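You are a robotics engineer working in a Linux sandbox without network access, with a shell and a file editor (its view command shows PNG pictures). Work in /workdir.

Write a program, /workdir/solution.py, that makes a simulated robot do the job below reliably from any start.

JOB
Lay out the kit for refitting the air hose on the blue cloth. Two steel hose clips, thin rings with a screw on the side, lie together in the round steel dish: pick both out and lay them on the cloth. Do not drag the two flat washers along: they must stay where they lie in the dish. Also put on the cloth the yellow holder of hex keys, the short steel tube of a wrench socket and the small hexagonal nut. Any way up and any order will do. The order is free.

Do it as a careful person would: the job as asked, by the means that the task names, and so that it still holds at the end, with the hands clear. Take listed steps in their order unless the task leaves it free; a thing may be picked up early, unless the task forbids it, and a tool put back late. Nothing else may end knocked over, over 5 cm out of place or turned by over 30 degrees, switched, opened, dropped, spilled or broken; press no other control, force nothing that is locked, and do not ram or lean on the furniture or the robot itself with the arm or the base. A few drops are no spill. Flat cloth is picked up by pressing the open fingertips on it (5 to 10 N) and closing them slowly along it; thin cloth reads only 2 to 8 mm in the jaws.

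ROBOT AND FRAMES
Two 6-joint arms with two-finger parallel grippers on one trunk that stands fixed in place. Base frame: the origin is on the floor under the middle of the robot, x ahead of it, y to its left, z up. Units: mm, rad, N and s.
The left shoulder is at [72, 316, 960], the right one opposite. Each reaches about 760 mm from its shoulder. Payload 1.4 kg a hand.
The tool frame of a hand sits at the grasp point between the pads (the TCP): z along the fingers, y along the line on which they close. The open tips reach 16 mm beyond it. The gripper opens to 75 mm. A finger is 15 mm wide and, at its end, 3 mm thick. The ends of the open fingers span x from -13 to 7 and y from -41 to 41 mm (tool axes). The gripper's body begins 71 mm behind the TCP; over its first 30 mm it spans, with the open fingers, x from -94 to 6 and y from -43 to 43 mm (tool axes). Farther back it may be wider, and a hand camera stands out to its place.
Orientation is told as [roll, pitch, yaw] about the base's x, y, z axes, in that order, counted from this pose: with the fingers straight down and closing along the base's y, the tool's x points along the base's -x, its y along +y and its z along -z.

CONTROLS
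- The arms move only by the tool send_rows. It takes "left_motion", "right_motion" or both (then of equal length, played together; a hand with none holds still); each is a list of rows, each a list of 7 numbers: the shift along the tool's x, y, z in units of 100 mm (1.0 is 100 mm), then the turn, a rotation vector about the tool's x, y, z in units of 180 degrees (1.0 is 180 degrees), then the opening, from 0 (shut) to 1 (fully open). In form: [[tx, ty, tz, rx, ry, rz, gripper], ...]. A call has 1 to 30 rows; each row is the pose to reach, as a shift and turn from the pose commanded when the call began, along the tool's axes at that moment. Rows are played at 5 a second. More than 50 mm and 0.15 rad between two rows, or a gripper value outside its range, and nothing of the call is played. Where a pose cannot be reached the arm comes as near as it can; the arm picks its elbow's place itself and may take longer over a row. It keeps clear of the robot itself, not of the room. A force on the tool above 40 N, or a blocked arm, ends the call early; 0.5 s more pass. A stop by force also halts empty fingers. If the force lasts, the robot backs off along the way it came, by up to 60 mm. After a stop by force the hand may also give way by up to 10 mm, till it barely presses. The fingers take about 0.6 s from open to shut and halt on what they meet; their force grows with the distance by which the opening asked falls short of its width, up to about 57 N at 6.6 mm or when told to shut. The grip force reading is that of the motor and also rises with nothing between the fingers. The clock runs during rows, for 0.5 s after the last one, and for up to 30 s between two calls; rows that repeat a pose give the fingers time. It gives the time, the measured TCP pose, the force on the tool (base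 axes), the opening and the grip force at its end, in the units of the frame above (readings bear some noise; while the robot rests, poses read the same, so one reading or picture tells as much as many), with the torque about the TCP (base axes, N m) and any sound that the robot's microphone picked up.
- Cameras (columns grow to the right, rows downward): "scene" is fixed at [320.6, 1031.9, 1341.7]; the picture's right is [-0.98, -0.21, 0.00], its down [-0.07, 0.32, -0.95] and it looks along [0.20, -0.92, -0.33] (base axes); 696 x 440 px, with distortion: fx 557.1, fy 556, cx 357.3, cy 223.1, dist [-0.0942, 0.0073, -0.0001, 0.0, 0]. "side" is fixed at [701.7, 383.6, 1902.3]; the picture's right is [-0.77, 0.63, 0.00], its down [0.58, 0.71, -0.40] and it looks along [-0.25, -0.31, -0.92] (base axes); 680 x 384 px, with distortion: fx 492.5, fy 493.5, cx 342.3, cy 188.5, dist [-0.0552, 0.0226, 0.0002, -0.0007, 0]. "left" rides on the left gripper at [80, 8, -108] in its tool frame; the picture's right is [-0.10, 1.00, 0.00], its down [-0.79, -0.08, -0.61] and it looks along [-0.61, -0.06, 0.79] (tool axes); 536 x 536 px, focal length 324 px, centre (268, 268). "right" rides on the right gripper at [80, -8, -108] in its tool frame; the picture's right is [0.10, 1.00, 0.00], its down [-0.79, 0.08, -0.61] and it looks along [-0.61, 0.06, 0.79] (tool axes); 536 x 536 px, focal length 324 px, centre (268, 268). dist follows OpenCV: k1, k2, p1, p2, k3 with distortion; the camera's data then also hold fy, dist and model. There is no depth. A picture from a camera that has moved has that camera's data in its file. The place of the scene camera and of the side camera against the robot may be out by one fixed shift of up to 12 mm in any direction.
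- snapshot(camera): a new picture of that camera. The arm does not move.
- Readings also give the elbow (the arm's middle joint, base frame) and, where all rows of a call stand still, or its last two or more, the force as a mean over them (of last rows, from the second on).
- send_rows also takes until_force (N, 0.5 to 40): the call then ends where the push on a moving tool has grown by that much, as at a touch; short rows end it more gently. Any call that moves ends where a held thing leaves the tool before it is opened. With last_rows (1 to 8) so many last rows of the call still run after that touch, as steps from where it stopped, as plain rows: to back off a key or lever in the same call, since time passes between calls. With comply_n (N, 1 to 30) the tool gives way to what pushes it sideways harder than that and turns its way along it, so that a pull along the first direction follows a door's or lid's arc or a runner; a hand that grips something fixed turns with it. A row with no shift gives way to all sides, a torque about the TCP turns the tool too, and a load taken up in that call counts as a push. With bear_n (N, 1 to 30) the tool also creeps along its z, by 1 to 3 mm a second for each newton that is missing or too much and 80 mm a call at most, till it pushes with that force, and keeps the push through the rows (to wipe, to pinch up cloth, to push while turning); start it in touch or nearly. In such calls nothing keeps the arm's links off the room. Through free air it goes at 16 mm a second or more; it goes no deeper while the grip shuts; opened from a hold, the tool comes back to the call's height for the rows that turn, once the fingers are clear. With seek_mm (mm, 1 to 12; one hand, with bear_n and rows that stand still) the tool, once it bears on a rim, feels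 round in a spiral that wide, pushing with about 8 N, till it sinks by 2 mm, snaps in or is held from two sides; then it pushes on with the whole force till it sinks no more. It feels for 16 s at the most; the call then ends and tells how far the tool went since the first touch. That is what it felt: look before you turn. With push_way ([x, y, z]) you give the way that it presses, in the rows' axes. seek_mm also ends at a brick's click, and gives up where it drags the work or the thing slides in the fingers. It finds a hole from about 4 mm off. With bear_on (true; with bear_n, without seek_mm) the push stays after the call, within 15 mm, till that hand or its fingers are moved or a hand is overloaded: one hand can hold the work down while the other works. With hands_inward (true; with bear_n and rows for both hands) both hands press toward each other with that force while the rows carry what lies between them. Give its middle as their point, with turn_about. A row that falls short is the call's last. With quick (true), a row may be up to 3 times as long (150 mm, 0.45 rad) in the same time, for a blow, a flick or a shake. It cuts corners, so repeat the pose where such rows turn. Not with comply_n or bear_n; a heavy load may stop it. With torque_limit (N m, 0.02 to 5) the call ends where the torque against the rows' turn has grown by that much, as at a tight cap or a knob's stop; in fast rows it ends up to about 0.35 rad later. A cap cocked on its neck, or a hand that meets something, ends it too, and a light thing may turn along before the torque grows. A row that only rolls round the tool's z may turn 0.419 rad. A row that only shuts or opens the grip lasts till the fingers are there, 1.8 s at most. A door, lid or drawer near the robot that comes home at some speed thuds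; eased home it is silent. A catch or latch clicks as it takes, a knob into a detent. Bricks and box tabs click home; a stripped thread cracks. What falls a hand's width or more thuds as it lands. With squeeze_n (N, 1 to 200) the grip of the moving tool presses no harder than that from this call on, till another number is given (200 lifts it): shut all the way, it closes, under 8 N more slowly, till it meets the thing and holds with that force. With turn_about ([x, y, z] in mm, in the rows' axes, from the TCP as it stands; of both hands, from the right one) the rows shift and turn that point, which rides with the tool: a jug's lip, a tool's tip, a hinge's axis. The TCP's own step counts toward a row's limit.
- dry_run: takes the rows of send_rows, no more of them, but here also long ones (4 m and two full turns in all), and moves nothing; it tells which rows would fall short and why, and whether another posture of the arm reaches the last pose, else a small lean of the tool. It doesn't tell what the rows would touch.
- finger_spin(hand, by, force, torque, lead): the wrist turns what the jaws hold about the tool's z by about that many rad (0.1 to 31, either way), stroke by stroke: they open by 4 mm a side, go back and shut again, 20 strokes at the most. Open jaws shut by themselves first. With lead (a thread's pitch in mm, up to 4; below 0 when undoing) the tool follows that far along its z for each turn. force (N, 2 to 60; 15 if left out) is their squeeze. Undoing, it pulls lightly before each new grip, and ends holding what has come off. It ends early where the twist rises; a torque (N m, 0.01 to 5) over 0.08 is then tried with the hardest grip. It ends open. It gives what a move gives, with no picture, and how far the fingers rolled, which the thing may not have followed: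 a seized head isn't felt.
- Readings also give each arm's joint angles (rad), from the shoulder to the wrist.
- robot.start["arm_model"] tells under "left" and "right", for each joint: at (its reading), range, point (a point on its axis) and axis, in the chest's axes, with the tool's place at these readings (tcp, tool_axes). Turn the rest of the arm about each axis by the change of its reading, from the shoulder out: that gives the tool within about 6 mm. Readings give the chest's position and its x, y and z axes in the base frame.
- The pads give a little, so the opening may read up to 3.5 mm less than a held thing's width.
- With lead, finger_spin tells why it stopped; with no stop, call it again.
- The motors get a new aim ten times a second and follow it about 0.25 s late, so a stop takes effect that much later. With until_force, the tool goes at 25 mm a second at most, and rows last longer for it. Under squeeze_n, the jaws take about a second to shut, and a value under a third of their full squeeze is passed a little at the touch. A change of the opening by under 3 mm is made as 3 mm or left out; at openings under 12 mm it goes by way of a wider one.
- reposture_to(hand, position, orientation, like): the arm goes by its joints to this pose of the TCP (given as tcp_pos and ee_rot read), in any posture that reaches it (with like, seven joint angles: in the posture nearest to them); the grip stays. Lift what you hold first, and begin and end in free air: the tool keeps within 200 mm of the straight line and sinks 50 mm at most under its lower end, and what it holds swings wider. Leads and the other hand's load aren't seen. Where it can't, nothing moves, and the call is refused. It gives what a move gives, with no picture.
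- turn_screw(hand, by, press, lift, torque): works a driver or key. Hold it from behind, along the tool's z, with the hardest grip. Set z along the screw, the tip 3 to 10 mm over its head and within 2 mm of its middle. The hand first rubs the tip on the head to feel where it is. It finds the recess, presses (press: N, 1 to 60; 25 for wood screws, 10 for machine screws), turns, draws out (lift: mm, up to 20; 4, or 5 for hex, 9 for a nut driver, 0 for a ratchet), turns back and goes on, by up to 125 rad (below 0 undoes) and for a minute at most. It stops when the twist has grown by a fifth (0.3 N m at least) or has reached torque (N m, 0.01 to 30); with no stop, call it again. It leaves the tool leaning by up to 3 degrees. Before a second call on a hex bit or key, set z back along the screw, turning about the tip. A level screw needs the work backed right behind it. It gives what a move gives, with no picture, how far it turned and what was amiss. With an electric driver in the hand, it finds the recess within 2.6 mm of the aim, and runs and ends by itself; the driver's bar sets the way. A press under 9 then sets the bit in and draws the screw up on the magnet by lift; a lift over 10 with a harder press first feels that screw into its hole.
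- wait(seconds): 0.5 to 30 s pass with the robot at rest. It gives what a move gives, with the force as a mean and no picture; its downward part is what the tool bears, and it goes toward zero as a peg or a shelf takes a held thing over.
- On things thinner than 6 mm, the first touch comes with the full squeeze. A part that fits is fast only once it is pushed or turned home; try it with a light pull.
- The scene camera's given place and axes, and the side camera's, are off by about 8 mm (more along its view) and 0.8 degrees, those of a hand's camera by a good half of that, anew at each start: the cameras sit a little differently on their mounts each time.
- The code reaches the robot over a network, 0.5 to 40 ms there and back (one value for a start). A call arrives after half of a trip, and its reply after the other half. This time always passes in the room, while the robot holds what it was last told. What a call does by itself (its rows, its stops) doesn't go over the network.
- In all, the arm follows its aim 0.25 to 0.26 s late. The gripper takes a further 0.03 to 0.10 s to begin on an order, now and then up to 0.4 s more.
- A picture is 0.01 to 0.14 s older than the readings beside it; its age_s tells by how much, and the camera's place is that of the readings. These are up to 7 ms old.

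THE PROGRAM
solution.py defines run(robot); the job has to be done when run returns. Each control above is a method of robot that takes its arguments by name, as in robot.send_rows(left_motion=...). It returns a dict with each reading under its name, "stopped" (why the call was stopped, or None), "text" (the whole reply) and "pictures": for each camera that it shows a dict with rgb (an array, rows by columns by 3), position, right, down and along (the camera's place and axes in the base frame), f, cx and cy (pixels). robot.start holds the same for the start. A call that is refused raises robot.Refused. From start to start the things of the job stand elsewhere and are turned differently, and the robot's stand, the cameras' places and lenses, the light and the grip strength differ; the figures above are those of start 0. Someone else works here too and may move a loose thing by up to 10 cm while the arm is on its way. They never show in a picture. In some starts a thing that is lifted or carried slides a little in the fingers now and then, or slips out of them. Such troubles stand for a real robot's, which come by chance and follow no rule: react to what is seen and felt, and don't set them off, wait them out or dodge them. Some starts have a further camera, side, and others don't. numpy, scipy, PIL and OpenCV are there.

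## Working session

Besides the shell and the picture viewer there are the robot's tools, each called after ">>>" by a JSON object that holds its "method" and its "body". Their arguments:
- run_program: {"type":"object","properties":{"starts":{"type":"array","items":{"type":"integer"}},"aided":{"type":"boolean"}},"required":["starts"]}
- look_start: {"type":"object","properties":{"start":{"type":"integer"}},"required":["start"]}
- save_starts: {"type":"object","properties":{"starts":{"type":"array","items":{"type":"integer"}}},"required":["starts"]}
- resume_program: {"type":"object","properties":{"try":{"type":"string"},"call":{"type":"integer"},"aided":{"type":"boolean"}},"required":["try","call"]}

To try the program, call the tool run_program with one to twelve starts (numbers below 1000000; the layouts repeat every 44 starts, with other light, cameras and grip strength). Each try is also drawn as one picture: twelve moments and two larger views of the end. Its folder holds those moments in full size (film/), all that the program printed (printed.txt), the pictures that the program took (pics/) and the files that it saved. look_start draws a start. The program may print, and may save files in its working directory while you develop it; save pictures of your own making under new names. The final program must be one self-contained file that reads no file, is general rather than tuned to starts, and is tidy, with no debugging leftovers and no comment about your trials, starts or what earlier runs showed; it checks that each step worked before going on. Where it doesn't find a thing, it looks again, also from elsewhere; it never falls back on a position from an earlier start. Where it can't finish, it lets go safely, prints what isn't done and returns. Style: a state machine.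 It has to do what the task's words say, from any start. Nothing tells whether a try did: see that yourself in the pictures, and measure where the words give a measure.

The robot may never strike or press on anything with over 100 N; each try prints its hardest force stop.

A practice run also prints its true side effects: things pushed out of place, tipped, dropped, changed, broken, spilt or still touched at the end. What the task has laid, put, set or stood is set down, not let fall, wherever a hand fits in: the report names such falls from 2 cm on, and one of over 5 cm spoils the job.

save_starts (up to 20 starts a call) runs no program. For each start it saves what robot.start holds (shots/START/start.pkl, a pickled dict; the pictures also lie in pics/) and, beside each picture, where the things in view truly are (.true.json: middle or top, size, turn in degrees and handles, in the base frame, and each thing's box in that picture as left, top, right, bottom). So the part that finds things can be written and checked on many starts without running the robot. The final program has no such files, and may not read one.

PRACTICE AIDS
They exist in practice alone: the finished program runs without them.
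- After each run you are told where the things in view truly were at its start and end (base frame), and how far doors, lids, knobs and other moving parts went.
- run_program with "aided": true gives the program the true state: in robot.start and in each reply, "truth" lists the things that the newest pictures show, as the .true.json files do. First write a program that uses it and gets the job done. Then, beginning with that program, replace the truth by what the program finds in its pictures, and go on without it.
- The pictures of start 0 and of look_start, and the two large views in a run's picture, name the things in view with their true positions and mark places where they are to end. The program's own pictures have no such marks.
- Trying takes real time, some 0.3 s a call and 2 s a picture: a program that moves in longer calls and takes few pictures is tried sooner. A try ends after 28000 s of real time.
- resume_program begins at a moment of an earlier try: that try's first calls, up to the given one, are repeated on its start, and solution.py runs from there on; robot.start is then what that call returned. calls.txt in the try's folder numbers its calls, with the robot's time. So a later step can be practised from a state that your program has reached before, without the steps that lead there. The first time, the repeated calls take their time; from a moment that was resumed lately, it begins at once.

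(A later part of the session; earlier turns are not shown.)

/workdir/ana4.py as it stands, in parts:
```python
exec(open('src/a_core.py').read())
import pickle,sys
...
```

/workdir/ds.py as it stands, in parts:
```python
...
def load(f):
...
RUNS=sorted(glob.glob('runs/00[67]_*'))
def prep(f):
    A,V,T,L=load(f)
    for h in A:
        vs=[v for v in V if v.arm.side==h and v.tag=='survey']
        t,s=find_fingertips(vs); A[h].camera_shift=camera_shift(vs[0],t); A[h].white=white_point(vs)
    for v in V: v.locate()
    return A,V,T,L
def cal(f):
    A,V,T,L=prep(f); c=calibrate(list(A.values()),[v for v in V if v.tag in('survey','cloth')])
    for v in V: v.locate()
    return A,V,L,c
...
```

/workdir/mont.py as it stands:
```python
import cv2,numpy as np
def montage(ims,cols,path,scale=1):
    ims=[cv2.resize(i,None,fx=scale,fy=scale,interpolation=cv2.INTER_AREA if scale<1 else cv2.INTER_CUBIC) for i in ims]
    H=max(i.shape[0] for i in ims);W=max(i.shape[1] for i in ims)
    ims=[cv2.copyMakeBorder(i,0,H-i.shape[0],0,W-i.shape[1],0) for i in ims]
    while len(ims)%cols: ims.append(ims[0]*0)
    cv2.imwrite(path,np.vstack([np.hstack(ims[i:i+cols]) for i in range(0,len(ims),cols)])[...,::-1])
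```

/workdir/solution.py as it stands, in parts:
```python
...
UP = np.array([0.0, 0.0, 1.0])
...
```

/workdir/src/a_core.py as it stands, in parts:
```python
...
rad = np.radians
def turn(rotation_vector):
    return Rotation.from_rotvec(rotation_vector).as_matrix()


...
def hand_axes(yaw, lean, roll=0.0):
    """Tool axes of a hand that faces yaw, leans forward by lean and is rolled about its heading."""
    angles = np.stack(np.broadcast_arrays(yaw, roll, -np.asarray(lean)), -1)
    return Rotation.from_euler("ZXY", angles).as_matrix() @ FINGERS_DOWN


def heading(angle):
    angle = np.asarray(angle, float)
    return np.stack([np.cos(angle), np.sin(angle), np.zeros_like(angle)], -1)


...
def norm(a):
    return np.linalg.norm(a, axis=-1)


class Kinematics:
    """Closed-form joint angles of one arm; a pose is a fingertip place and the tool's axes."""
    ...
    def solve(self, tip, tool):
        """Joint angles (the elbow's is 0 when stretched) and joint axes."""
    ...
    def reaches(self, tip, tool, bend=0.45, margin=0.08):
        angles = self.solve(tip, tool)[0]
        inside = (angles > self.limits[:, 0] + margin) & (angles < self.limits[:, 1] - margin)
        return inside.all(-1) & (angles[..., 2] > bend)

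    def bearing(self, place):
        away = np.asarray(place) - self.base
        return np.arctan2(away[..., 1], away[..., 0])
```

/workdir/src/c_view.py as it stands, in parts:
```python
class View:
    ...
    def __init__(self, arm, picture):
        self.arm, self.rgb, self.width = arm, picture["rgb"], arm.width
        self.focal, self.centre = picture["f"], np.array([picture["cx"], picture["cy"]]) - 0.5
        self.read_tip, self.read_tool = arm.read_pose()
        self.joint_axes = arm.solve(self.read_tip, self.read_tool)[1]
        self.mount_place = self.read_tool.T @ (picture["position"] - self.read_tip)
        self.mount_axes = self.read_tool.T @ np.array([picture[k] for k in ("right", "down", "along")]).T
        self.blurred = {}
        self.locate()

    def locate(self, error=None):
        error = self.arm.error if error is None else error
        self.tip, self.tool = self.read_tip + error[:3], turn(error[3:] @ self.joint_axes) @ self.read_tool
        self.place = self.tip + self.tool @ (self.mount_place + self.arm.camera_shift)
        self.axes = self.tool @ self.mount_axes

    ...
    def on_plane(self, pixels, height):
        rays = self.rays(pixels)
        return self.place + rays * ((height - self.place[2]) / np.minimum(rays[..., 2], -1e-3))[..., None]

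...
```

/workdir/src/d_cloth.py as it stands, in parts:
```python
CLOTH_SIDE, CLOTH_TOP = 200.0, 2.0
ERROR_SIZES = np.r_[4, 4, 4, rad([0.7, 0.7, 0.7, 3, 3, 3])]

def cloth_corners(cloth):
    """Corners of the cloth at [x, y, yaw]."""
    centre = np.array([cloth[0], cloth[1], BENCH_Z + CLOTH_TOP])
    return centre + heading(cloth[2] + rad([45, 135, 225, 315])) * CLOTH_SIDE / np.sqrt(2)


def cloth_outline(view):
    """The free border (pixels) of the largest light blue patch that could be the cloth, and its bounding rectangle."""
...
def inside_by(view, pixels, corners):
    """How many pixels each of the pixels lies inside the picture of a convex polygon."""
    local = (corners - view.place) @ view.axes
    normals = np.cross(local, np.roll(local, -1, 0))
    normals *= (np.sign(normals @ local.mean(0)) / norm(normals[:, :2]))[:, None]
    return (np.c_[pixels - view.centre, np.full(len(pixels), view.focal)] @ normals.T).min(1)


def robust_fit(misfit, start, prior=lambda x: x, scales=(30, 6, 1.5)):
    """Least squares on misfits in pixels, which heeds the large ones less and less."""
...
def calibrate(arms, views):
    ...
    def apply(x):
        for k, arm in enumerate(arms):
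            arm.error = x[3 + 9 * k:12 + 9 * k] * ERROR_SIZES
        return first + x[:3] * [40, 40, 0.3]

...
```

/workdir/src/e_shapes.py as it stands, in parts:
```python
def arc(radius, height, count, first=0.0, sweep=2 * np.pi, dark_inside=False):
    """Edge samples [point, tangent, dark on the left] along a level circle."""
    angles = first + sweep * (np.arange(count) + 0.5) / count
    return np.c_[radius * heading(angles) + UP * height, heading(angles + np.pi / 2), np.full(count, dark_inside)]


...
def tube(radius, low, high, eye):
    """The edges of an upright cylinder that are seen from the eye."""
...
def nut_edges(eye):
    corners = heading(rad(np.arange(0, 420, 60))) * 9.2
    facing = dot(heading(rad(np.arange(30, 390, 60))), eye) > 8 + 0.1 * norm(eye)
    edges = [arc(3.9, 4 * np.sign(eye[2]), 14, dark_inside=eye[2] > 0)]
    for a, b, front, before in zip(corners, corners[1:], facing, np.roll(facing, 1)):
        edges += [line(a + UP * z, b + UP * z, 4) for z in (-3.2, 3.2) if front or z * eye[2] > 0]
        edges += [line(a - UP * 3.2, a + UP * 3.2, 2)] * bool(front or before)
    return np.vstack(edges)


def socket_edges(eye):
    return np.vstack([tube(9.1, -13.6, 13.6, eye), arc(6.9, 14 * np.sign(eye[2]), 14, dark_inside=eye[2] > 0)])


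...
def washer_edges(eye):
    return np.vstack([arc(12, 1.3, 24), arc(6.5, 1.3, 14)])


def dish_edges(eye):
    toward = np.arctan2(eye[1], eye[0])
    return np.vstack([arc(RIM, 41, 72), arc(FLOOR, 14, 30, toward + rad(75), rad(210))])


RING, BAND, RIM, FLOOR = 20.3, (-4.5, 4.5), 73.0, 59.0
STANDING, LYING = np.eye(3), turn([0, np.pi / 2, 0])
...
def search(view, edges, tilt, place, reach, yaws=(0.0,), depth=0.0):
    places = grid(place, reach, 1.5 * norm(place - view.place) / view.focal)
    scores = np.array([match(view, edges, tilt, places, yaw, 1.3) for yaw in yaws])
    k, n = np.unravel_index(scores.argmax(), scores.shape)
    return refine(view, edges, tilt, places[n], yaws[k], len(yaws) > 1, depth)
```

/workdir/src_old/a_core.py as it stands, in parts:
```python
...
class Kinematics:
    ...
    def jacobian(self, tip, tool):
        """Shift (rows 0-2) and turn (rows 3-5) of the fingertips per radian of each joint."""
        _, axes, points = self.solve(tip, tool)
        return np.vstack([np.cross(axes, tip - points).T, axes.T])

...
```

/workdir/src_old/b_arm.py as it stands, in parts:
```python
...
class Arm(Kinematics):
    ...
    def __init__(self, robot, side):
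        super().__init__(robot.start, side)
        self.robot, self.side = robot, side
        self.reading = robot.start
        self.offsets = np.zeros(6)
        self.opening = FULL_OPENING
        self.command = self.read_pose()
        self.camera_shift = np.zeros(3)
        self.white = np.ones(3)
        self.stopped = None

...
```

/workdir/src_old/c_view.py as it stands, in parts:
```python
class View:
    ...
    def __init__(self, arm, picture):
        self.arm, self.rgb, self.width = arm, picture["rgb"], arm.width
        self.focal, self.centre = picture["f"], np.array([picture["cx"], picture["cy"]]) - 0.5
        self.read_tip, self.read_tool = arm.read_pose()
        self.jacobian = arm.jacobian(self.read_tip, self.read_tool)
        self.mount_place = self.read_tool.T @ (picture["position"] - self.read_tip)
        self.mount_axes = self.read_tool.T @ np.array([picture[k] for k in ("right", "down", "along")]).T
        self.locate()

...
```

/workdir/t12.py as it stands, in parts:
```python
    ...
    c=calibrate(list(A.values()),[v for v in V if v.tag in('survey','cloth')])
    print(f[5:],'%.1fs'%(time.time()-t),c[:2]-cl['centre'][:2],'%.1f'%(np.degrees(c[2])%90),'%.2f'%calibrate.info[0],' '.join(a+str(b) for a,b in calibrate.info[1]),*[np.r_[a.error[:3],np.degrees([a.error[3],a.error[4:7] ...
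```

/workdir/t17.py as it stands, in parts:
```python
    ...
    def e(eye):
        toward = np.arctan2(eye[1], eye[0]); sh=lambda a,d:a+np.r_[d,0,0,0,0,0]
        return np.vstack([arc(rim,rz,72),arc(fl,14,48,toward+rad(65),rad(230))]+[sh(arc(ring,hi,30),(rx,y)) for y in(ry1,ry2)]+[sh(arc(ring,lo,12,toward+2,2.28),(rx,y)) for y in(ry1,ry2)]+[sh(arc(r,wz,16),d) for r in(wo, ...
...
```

```bash
cd /workdir; cat >> t17.py <<'E'
pickle.dump([(d[3],d[0].i,d[0].axes.T@turn(d[1][3:]/100),(d[1][:3]-d[0].place)@d[0].axes,d[2]) for d in D],open('mine/dishgt.pkl','wb'))
E
python3 t17.py >/dev/null; cat > t18.py <<'E'
from ds import *
ns={}; exec(open('src_old/a_core.py').read(),ns)
GT=pickle.load(open('mine/dishgt.pkl','rb'))
DATA=[]
for f in RUNS:
    A,V,T,L=prep(f)
    for v in V: v.J=ns['Kinematics'](L[0],v.arm.side).jacobian(v.read_tip,v.read_tool)
    DATA.append((f,A,V,[(v,*o) for v in V if v.tag in('survey','cloth') and (o:=cloth_outline(v))]))
    for v in V: v.__dict__.pop('hues',None)
def loc(v,e):
    v.tip=v.read_tip+e[:3]+v.J[:3]@e[9:15]; v.tool=turn(v.J[3:]@(e[3:9]+e[9:15]))@v.read_tool
    v.place = v.tip + v.tool @ (v.mount_place + v.arm.camera_shift); v.axes = v.tool @ v.mount_axes
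for name,S in (('rot',np.r_[4,4,4,rad([.7,.7,.7,3,3,3]),[0]*6]),('rot wide',np.r_[8,8,8,rad([.7,.7,.7,3,3,3]),[0]*6]),('joint',np.r_[3,3,3,rad([.5]*6),rad([1.5,2,2,3,3,3])]),('both',np.r_[4,4,4,rad([.7,.7,.7,2.5,2.5,2.5]),rad([1,1,1,1.5,1.5,1.5])])):
    out=[];ms=[]
    for f,A,V,seen in DATA:
        first=max(seen,key=lambda s:s[3])[2]; E=lambda x,v:x[3+15*(v.arm.side=='right'):][:15]*S
        def mis(x):
            C=cloth_corners(first+x[:3]*[40,40,.3]); r=[]
            for v,p,*_ in seen: loc(v,E(x,v)); r.append(inside_by(v,p,C)+.5)
            return np.concatenate(r)
        x,m=robust_fit(mis,np.zeros(33)); ms.append(np.mean(np.minimum(np.abs(mis(x)),10)))
        for tag,i,R,t,p in GT:
            if tag[:-1]==f[9:]:
                v=[v for v in V if v.i==i][0]; loc(v,E(x,v)); out.append([*(v.place+v.axes@t-p),np.degrees(np.arccos((v.axes@R)[2,2]))])
    out=np.array(out); print(name,np.mean(ms).round(2),out.mean(0),out.std(0),'z',out[::2,2],'tilt',out[::2,3])
E
python3 t18.py
```

```text
rot 1.29 [0.7 2.2 3.3 1.3] [2.  5.8 5.1 0.5] z [ 2.9 -4.7  8.7  3.3  3.7  3.1  0.3 23.   0.7  0.9  4.1  6.2  1.6  1.9 -1.2  5.1] tilt [2.1 1.6 1.  1.2 1.7 1.6 1.4 1.6 1.1 1.2 0.9 1.  1.7 1.1 0.7 1.9]
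rot wide 1.27 [1.  2.  3.2 1.3] [2.6 6.3 5.6 0.5] z [ 2.9 -9.6  8.5  4.8  3.8  3.2  0.6 22.7  1.   1.4  4.3  6.7  1.7  2.  -1.3  5.2] tilt [2.1 1.1 1.1 1.2 1.7 1.6 1.4 1.7 1.1 1.2 0.9 1.  1.8 1.2 0.7 1.9]
joint 0.9 [-0.9 -2.6  2.2  nan] [7.5 5.8 3.3 nan] z [ 2.  -1.9  5.7  0.2  2.   3.  -0.  15.4  0.2  0.7  5.7  4.8  1.5  0.9 -0.8  5.6] tilt [1.5 0.5 1.4 1.  1.4 1.4 1.4 1.7 1.3 1.3 0.8 1.3 1.8 1.1 0.9 2. ]
both 0.93 [-2.  -0.8  2.3  nan] [6.5 3.4 3.4 nan] z [ 2.  -2.6  5.8  0.9  2.3  3.1  0.5 16.1  0.3  0.8  5.5  5.   1.3  1.  -0.9  5.6] tilt [1.4 0.5 1.4 0.9 1.4 1.4 1.4 2.  1.2 1.2 0.8 1.3 1.8 1.  0.9 2.2]/workdir/t18.py:24: RuntimeWarning: invalid value encountered in arccos
  v=[v for v in V if v.i==i][0]; loc(v,E(x,v)); out.append([*(v.place+v.axes@t-p),np.degrees(np.arccos((v.axes@R)[2,2]))])
```

```bash
cd /workdir; cp src_old/a_core.py src/a_core.py; python3 - <<'E'
s=open('src/a_core.py').read()
s=s.replace('''        """Shift (rows 0-2) and turn (rows 3-5) of the fingertips per radian of each joint."""
        _, axes, points = self.solve(tip, tool)
        return np.vstack([np.cross(axes, tip - points).T, axes.T])''','''        """Shift (rows 0-2) and turn (rows 3-5) of the fingertips for each error: three shifts, six joint angles."""
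        _, axes, points = self.solve(tip, tool)
        return np.c_[np.eye(6, 3), np.vstack([np.cross(axes, tip - points).T, axes.T])]''')
open('src/a_core.py','w').write(s)
s=open('src_old/b_arm.py').read().replace('self.offsets = np.zeros(6)','self.errors = np.zeros(9)').replace('self.offsets','self.errors')
open('src/b_arm.py','w').write(s)
s=open('src/c_view.py').read()
s=s.replace('self.joint_axes = arm.solve(self.read_tip, self.read_tool)[1]','self.jacobian = arm.jacobian(self.read_tip, self.read_tool)')
a=s.index('    def locate'); b=s.index('        self.place =')
s=s[:a]+'''    def locate(self):
        error = self.jacobian @ self.arm.errors
        self.tip, self.tool = self.read_tip + error[:3], turn(error[3:]) @ self.read_tool
'''+s[b:]
open('src/c_view.py','w').write(s)
s=open('src/d_cloth.py').read().replace('arm.error =','arm.errors =').replace('np.r_[4, 4, 4, rad([0.7, 0.7, 0.7, 3, 3, 3])]','np.r_[3, 3, 3, rad([1, 1.5, 2, 3, 3, 3])]')
open('src/d_cloth.py','w').write(s)
s=open('src/e_shapes.py').read()
s=s.replace('* 9.2','* 9.6').replace('arc(3.9, 4 *','arc(4, 3.9 *').replace('(-3.2, 3.2)','(-3.3, 3.3)').replace('UP * 3.2','UP * 3.3')
s=s.replace("return np.vstack([tube(9.1, -13.6, 13.6, eye), arc(6.9, 14 * np.sign(eye[2]), 14, dark_inside=eye[2] > 0)])",
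"band = arc(9.1, -4.1, 8, np.arctan2(eye[1], eye[0]) - 1.2, 2.4)\n    return np.vstack([tube(9.1, -14.1, 13.4, eye), band, arc(6.6, 14 * np.sign(eye[2]), 14, dark_inside=eye[2] > 0)])")
s=s.replace("20.3, (-4.5, 4.5), 73.0, 59.0","20.1, (-5.0, 4.5), 74.0, 62.7").replace("arc(12, 1.3, 24), arc(6.5, 1.3, 14)","arc(11.8, 1.3, 24), arc(6.2, 1.3, 14)").replace("30, toward + rad(75), rad(210)","48, toward + rad(65), rad(230)")
open('src/e_shapes.py','w').write(s)
E
sed -i 's/a\.error\[/a.errors[/g; s/,\*\[np.r_.*$/)/' t12.py; python3 t12.py
cat > t19.py <<'E'
from ds import *
import time
def blobs(view):
    energy=cv2.GaussianBlur(np.abs(view.slope)**2/(np.abs(view.slope)**2+4),(0,0),5)
    peaks=(energy==cv2.dilate(energy,np.ones((15,15))))&(energy>0.05)
    pix=np.argwhere(peaks)[:,::-1].astype(float); return pix,energy[peaks]
out={'nut':[],'socket':[]}
for f in RUNS:
    A,V,L,c=cal(f); t0=time.time(); n=0
    R={'nut':[],'socket':[]}
    for v in V:
        if v.tag!='survey': continue
        pix,en=blobs(v); P=v.on_plane(pix,886)
        ok=(P[:,0]>310)&(norm(P-v.place)<520)&(P[:,0]<720); n+=ok.sum()
        for p,e in zip(pix[ok],en[ok]):
            for name,edges,yaws,z in (('nut',nut_edges,rad([0,20,40]),884),('socket',socket_edges,(0.,),894)):
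                s,q,y=search(v,edges,STANDING,v.on_plane(p,z),9,yaws)
                tr=[t for t in L[0]['truth']+v.truth if t['name']==name][-1]['centre']
                R[name].append((s,q,norm(q-tr),norm(q-v.place),e))
    for name in R:
        R[name].sort(key=lambda r:-r[0])
        print(f[9:],name,'true',' '.join('%.2f(%d,%d)'%(r[0],r[2],r[3]) for r in R[name] if r[2]<25 and r[0]>0.25)[:70],'| false',' '.join('%.2f(%d,%d)'%(r[0],*r[1][:2]) for r in [r for r in R[name] if r[2]>=25][:3]))
    print(n,'%.1fs'%(time.time()-t0))
E
python3 t19.py
```

```text
006_start0 0.5s [1.1 4.5] 7.1 0.55 l0.7 l0.8 l1.0 l0.4 l0.6 r0.4 r1.8 r0.8 r0.5
006_start2 0.4s [-6.9 -7.7] 5.2 0.55 l0.8 l1.1 l0.9 r0.6 r0.9 r1.0 r0.6 r0.7
006_start4 0.5s [ 12.5 -10.5] 4.9 0.57 l0.7 l0.8 l0.9 l0.7 r0.8 r0.6 r1.0 r0.7 r0.5
007_start11 0.9s [-2. -5.] 5.9 0.80 l0.8 l0.6 l1.2 l1.0 l0.9 r0.5 r6.5 r13.8 r116.8 r0.6
007_start12 0.4s [-1.1 10.1] 7.2 0.43 l0.4 l0.5 l0.6 r0.5 r1.3 r0.7 r0.7
007_start24 0.7s [-13.1 -22. ] 3.5 0.74 l1.5 l0.8 l0.9 l0.8 r0.5 r0.4 r0.8 r0.6 r7.1
007_start25 0.4s [-0.6 -9. ] 5.1 0.55 l1.1 l0.9 l1.1 l0.7 r0.8 r0.7 r0.7 r0.8 r0.9
007_start3 0.3s [ 8.1 -4.1] 5.5 0.43 l0.8 l0.7 l0.7 r0.5 r0.6 r0.7 r0.8 r0.4
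007_start30 0.4s [11.6 -3.9] 5.2 0.61 l0.3 l0.9 l0.5 l0.8 l0.9 r1.2 r0.8 r1.0 r0.9
007_start39 0.4s [ 1.9 -3.4] 5.7 0.51 l0.5 l1.1 l0.7 l0.7 l0.7 r0.6 r1.3 r0.5 r0.9 r0.6
007_start5 0.5s [0.1 2.4] 6.7 0.58 l0.7 l0.9 l1.4 l0.7 l0.6 r0.3 r1.3 r0.9 r0.5
007_start7 0.5s [ 8.1 -5. ] 5.4 0.55 l0.7 l1.7 l0.6 l1.2 l0.6 r0.5 r1.7 r0.8 r1.1 r0.8
007_start8 0.4s [ 4.5 -1.3] 6.0 0.48 l0.8 l0.4 r0.6 r0.3 r0.8 r0.9 r0.5
start0 nut true 0.62(3,300) 0.51(2,311) | false 0.51(644,-345) 0.51(584,-79) 0.50(414,144)
start0 socket true 0.64(3,328) 0.63(3,343) 0.63(3,343) 0.49(9,467) 0.47(1,316) | false 0.40(575,304) 0.40(575,304) 0.40(524,243)
270 3.5s
start2 nut true 0.65(10,354) 0.58(13,363) 0.54(3,342) 0.40(4,468) | false 0.52(551,14) 0.49(463,-288) 0.45(592,-12)
start2 socket true 0.67(10,330) 0.60(7,468) | false 0.36(493,-5) 0.34(528,-50) 0.33(523,-66)
250 3.2s
start4 nut true 0.64(16,277) 0.51(15,356) 0.50(14,399) | false 0.52(645,-516) 0.47(422,-158) 0.41(562,-220)
start4 socket true 0.70(16,324) 0.63(15,343) 0.63(15,449) 0.57(14,333) | false 0.42(311,551) 0.31(547,-7) 0.31(513,38)
285 3.5s
start11 nut true 0.65(4,319) 0.57(4,321) 0.55(17,392) 0.36(13,497) | false 0.54(398,8) 0.54(398,8) 0.51(513,282)
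start11 socket true 0.68(14,390) 0.64(7,362) 0.55(10,271) 0.49(11,271) 0.31(6,239) 0.31(6, | false 0.38(583,264) 0.37(554,329) 0.34(580,296)
268 3.2s
start12 nut true 0.58(7,340) 0.58(8,379) 0.58(8,337) | false 0.54(467,48) 0.49(459,78) 0.46(641,-343)
start12 socket true 0.76(6,381) 0.73(7,247) 0.73(7,247) 0.73(7,247) 0.70(6,288) 0.69(6,418 | false 0.39(572,309) 0.39(572,309) 0.35(644,-98)
280 3.2s
start24 nut true 0.67(15,283) 0.60(20,415) 0.59(15,432) 0.48(16,364) 0.38(14,510) | false 0.46(396,-59) 0.45(688,662) 0.44(551,-408)
start24 socket true 0.66(12,286) 0.65(13,378) 0.64(17,408) 0.59(11,342) 0.44(10,276) | false 0.43(303,521) 0.41(495,-16) 0.37(544,-27)
277 3.2s
start25 nut true 0.62(6,351) 0.52(7,425) | false 0.54(541,103) 0.50(563,86) 0.49(423,10)
start25 socket true 0.72(2,381) 0.66(3,260) 0.66(3,260) 0.66(3,260) 0.65(8,349) 0.30(14,38 | false 0.41(500,85) 0.35(561,123) 0.35(447,-342)
316 3.7s
start3 nut true 0.58(8,347) 0.58(11,291) 0.58(5,380) 0.49(10,412) | false 0.46(526,-18) 0.41(560,2) 0.41(549,-12)
start3 socket true 0.67(8,375) 0.58(8,346) 0.58(8,346) 0.57(9,337) 0.49(11,364) | false 0.45(300,522) 0.40(526,-15) 0.40(541,-49)
274 3.1s
start30 nut true 0.51(16,336) | false 0.51(446,112) 0.50(446,150) 0.50(440,103)
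start30 socket true 0.76(13,324) 0.74(13,323) 0.72(11,336) 0.68(10,354) 0.65(10,448) | false 0.39(306,-410) 0.39(306,-410) 0.38(592,390)
277 3.3s
start39 nut true 0.61(3,349) 0.59(3,326) 0.57(5,403) | false 0.50(483,144) 0.49(483,190) 0.46(681,-373)
start39 socket true 0.67(5,367) 0.67(5,367) 0.66(4,365) 0.64(4,503) 0.64(3,374) | false 0.37(310,628) 0.37(304,615) 0.36(329,-95)
338 4.0s
start5 nut true 0.56(4,380) 0.56(4,367) | false 0.53(383,188) 0.49(378,180) 0.49(539,315)
start5 socket true 0.69(1,306) 0.63(1,298) 0.63(1,298) | false 0.36(575,303) 0.36(575,303) 0.35(556,243)
273 3.2s
start7 nut true 0.48(10,521) 0.46(9,285) | false 0.59(373,140) 0.48(363,142) 0.48(497,-148)
start7 socket true 0.64(7,313) 0.63(7,313) 0.62(10,349) 0.40(9,300) 0.29(12,339) | false 0.33(303,633) 0.33(497,-143) 0.33(504,210)
305 3.7s
start8 nut true 0.54(9,277) 0.48(2,370) 0.47(6,400) | false 0.45(604,-109) 0.44(548,-123) 0.44(548,-123)
start8 socket true 0.65(2,450) 0.41(5,309) | false 0.39(501,-98) 0.37(539,-144) 0.28(544,-46)
262 3.3s
```

```bash
cd /workdir; cat > lay.py <<'E'
from ds import *
import json
LAY={}
for n in range(60):
    for p in glob.glob(f'shots/{n}/**/*.true.json',recursive=True):
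        J=json.load(open(p)); J=J['things'] if isinstance(J,dict) else J
        for t in J: LAY.setdefault(n%44,{}).setdefault(t['name'],t)
START=pickle.load(open('shots/0/start.pkl','rb'))
E
cat > t20.py <<'E'
from lay import *
K={h:Kinematics(START,h) for h in('left','right')}
print(np.degrees(K['left'].limits))
for n in sorted(LAY):
    t=LAY[n].get('hex key set'); 
    if not t: print(n,'none'); continue
    c=np.array(t['centre']); c[2]=882; a=rad(t['yaw']); cl=np.array(LAY[n]['shop cloth']['centre'])
    G=np.array([cl+[x,y,0] for x in(-50,0,50) for y in(-50,0,50)])
    best=[]
    for h,k in K.items():
        O=np.array([(a+s+m,l,r,o,m) for s in(-np.pi,0,np.pi) for m in rad([0,-10,10,-20,20]) for l in rad(np.arange(10,51,5)) for r in rad([0,-10,10,-20,20,-30,30]) for o in(0,-15,15)])
        R=hand_axes(*O[:,:3].T); P=c+heading(a)*O[:,3:4]
        ok=k.reaches(P,R,0.4)&k.reaches(P+UP*50,R,0.25)
        cost=np.degrees(np.abs(O[:,2])+np.abs(O[:,4])*1.01+O[:,1]*0.1)+np.abs(O[:,3])*.2
        for i in np.argsort(cost+1e6*~ok)[:200]:
            if not ok[i]: break
            if any(k.reaches(G,hand_axes(k.bearing(G)+d,O[i,1],O[i,2])).any() for d in rad([-60,-30,0,30,60])):
                best.append((cost[i],h,np.degrees([(O[i,0]-k.bearing(c)+np.pi)%(2*np.pi)-np.pi,O[i,1],O[i,2],O[i,4]]).round(),O[i,3],norm((c-k.base)[:2]).round())); break
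    print(n,c[:2],t['yaw'],cl[:2],*[b[1:] for b in sorted(best)[:1]])
E
python3 t20.py | sed 's/array//g; s/np.float64//g'
```

```text
[[-173.   148. ]
 [ -88.   118. ]
 [   0.   161.2]
 [ -74.2  101.8]
 [ -88.    88. ]
 [-118.   118. ]]
0 [618. -79.] 176.0 [600. 100.] ('right', ([-26.,  40.,   0.,   0.]), (0.0), (600.0))
1 [ 545. -411.] -38.0 [ 600. -200.] ('right', ([-25.,  20.,   0.,   0.]), (0.0), (497.0))
2 [ 438. -468.] 10.0 [ 600. -200.] ('right', ([34., 15.,  0.,  0.]), (0.0), (414.0))
3 [ 434. -441.] -45.0 [ 600. -200.] ('right', ([-24.,  15.,   0.,   0.]), (0.0), (400.0))
4 [ 452. -438.] -36.0 [ 600. -150.] ('right', ([-17.,  15.,   0.,   0.]), (0.0), (416.0))
5 [ 493. -211.] -19.0 [600. 100.] ('right', ([-31.,  35.,   0.,   0.]), (0.0), (442.0))
6 [ 506. -118.] 48.0 [600. 100.] ('right', ([26., 35.,  0.,  0.]), (0.0), (482.0))
7 [ 530. -147.] 164.0 [600.   0.] ('right', ([-34.,  25.,   0.,   0.]), (0.0), (494.0))
8 [ 405. -465.] 55.0 [ 600. -300.] ('right', ([81., 15.,  0.,  0.]), (0.0), (382.0))
9 [ 556. -429.] 53.0 [ 600. -200.] ('right', ([68., 35.,  0.,  0.]), (0.0), (512.0))
10 [ 626. -160.] 1.0 [600.   0.] ('right', ([-13.,  35.,   0.,   0.]), (0.0), (583.0))
11 [ 623. -106.] 132.0 [600. 100.] ('right', ([-67.,  30.,  20.,   0.]), (0.0), (595.0))
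12 [663. -70.] -103.0 [600. 100.] ('right', ([ 56.,  50., -20.,   0.]), (0.0), (645.0))
13 [ 635. -400.] -23.0 [ 600. -200.] ('right', ([-13.,  35.,   0.,   0.]), (0.0), (584.0))
14 [457. -98.] -12.0 [600. 100.] ('left', ([33., 35.,  0.,  0.]), (0.0), (562.0))
15 [ 460. -411.] 31.0 [ 600. -200.] ('right', ([47., 15.,  0.,  0.]), (0.0), (415.0))
16 [ 667. -320.] 158.0 [ 600. -150.] ('right', ([-20.,  40.,   0.,   0.]), (0.0), (607.0))
17 [ 642. -339.] -55.0 [ 600. -150.] ('right', ([-51.,  50.,   0.,   0.]), (0.0), (583.0))
18 [ 418. -407.] -36.0 [ 600. -200.] ('right', ([-19.,  15.,   0.,   0.]), (0.0), (374.0))
19 [ 508. -316.] -143.0 [600.   0.] ('right', ([39., 25.,  0.,  0.]), (0.0), (448.0))
20 [ 456. -433.] 28.0 [ 600. -200.] ('right', ([47., 15.,  0.,  0.]), (0.0), (418.0))
21 [ 602. -387.] 4.0 [ 600. -250.] ('right', ([13., 30.,  0.,  0.]), (0.0), (549.0))
23 [ 514. -368.] 159.0 [ 600. -200.] ('right', ([-12.,  15.,   0.,   0.]), (0.0), (459.0))
24 [ 574. -435.] -79.0 [ 600. -200.] ('right', ([-64.,  40.,   0.,   0.]), (0.0), (531.0))
25 [ 491. -309.] -154.0 [ 600. -100.] ('right', ([27., 20.,  0.,  0.]), (0.0), (431.0))
26 [ 429. -163.] 66.0 [600. 100.] ('right', ([46., 35.,  0.,  0.]), (0.0), (393.0))
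27 [ 461. -471.] -91.0 [ 600. -200.] ('right', ([-68.,  15.,   0.,   0.]), (0.0), (436.0))
28 [ 489. -472.] -56.0 [ 600. -200.] ('right', ([-34.,  15.,   0.,   0.]), (0.0), (462.0))
29 [ 591. -409.] 78.0 [ 600. -200.] ('right', ([-90.,  10.,  20.,   0.]), (0.0), (542.0))
30 [595.  38.] -23.0 [600. 200.] ('left', ([ 3., 40.,  0.,  0.]), (0.0), (596.0))
31 [ 502. -433.] 95.0 [ 600. -200.] ('right', ([-68.,  15.,   0.,   0.]), (0.0), (462.0))
32 [ 639. -391.] -96.0 [ 600. -200.] ('right', ([ 93.,  10., -30.,   0.]), (0.0), (586.0))
34 [ 460. -177.] -2.0 [600. 100.] ('right', ([-19.,  35.,   0.,   0.]), (0.0), (418.0))
35 [ 580. -356.] 147.0 [ 600. -200.] ('right', ([-27.,  25.,   0.,   0.]), (0.0), (523.0))
36 [ 509. -411.] -28.0 [ 600. -200.] ('right', ([-14.,  15.,   0.,   0.]), (0.0), (462.0))
37 [ 454. -377.] -111.0 [ 600. -150.] ('right', ([80., 15.,  0.,  0.]), (0.0), (401.0))
38 [ 599. -422.] 163.0 [ 600. -250.] ('right', ([-4., 30.,  0.,  0.]), (0.0), (553.0))
39 [ 702. -183.] 4.0 [650.  50.] ('right', ([-6., 50.,  0.,  0.]), (0.0), (652.0))
40 [ 512. -541.] -173.0 [ 600. -300.] ('right', ([35., 25.,  0.,  0.]), (0.0), (512.0))
41 [ 623. -350.] -171.0 [ 600. -200.] ('right', ([14., 35.,  0.,  0.]), (0.0), (565.0))
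42 [ 469. -466.] -176.0 [ 600. -250.] ('right', ([26., 15.,  0.,  0.]), (0.0), (441.0))
43 [ 539. -408.] 149.0 [ 600. -200.] ('right', ([-18.,  15.,   0.,   0.]), (0.0), (491.0))
```

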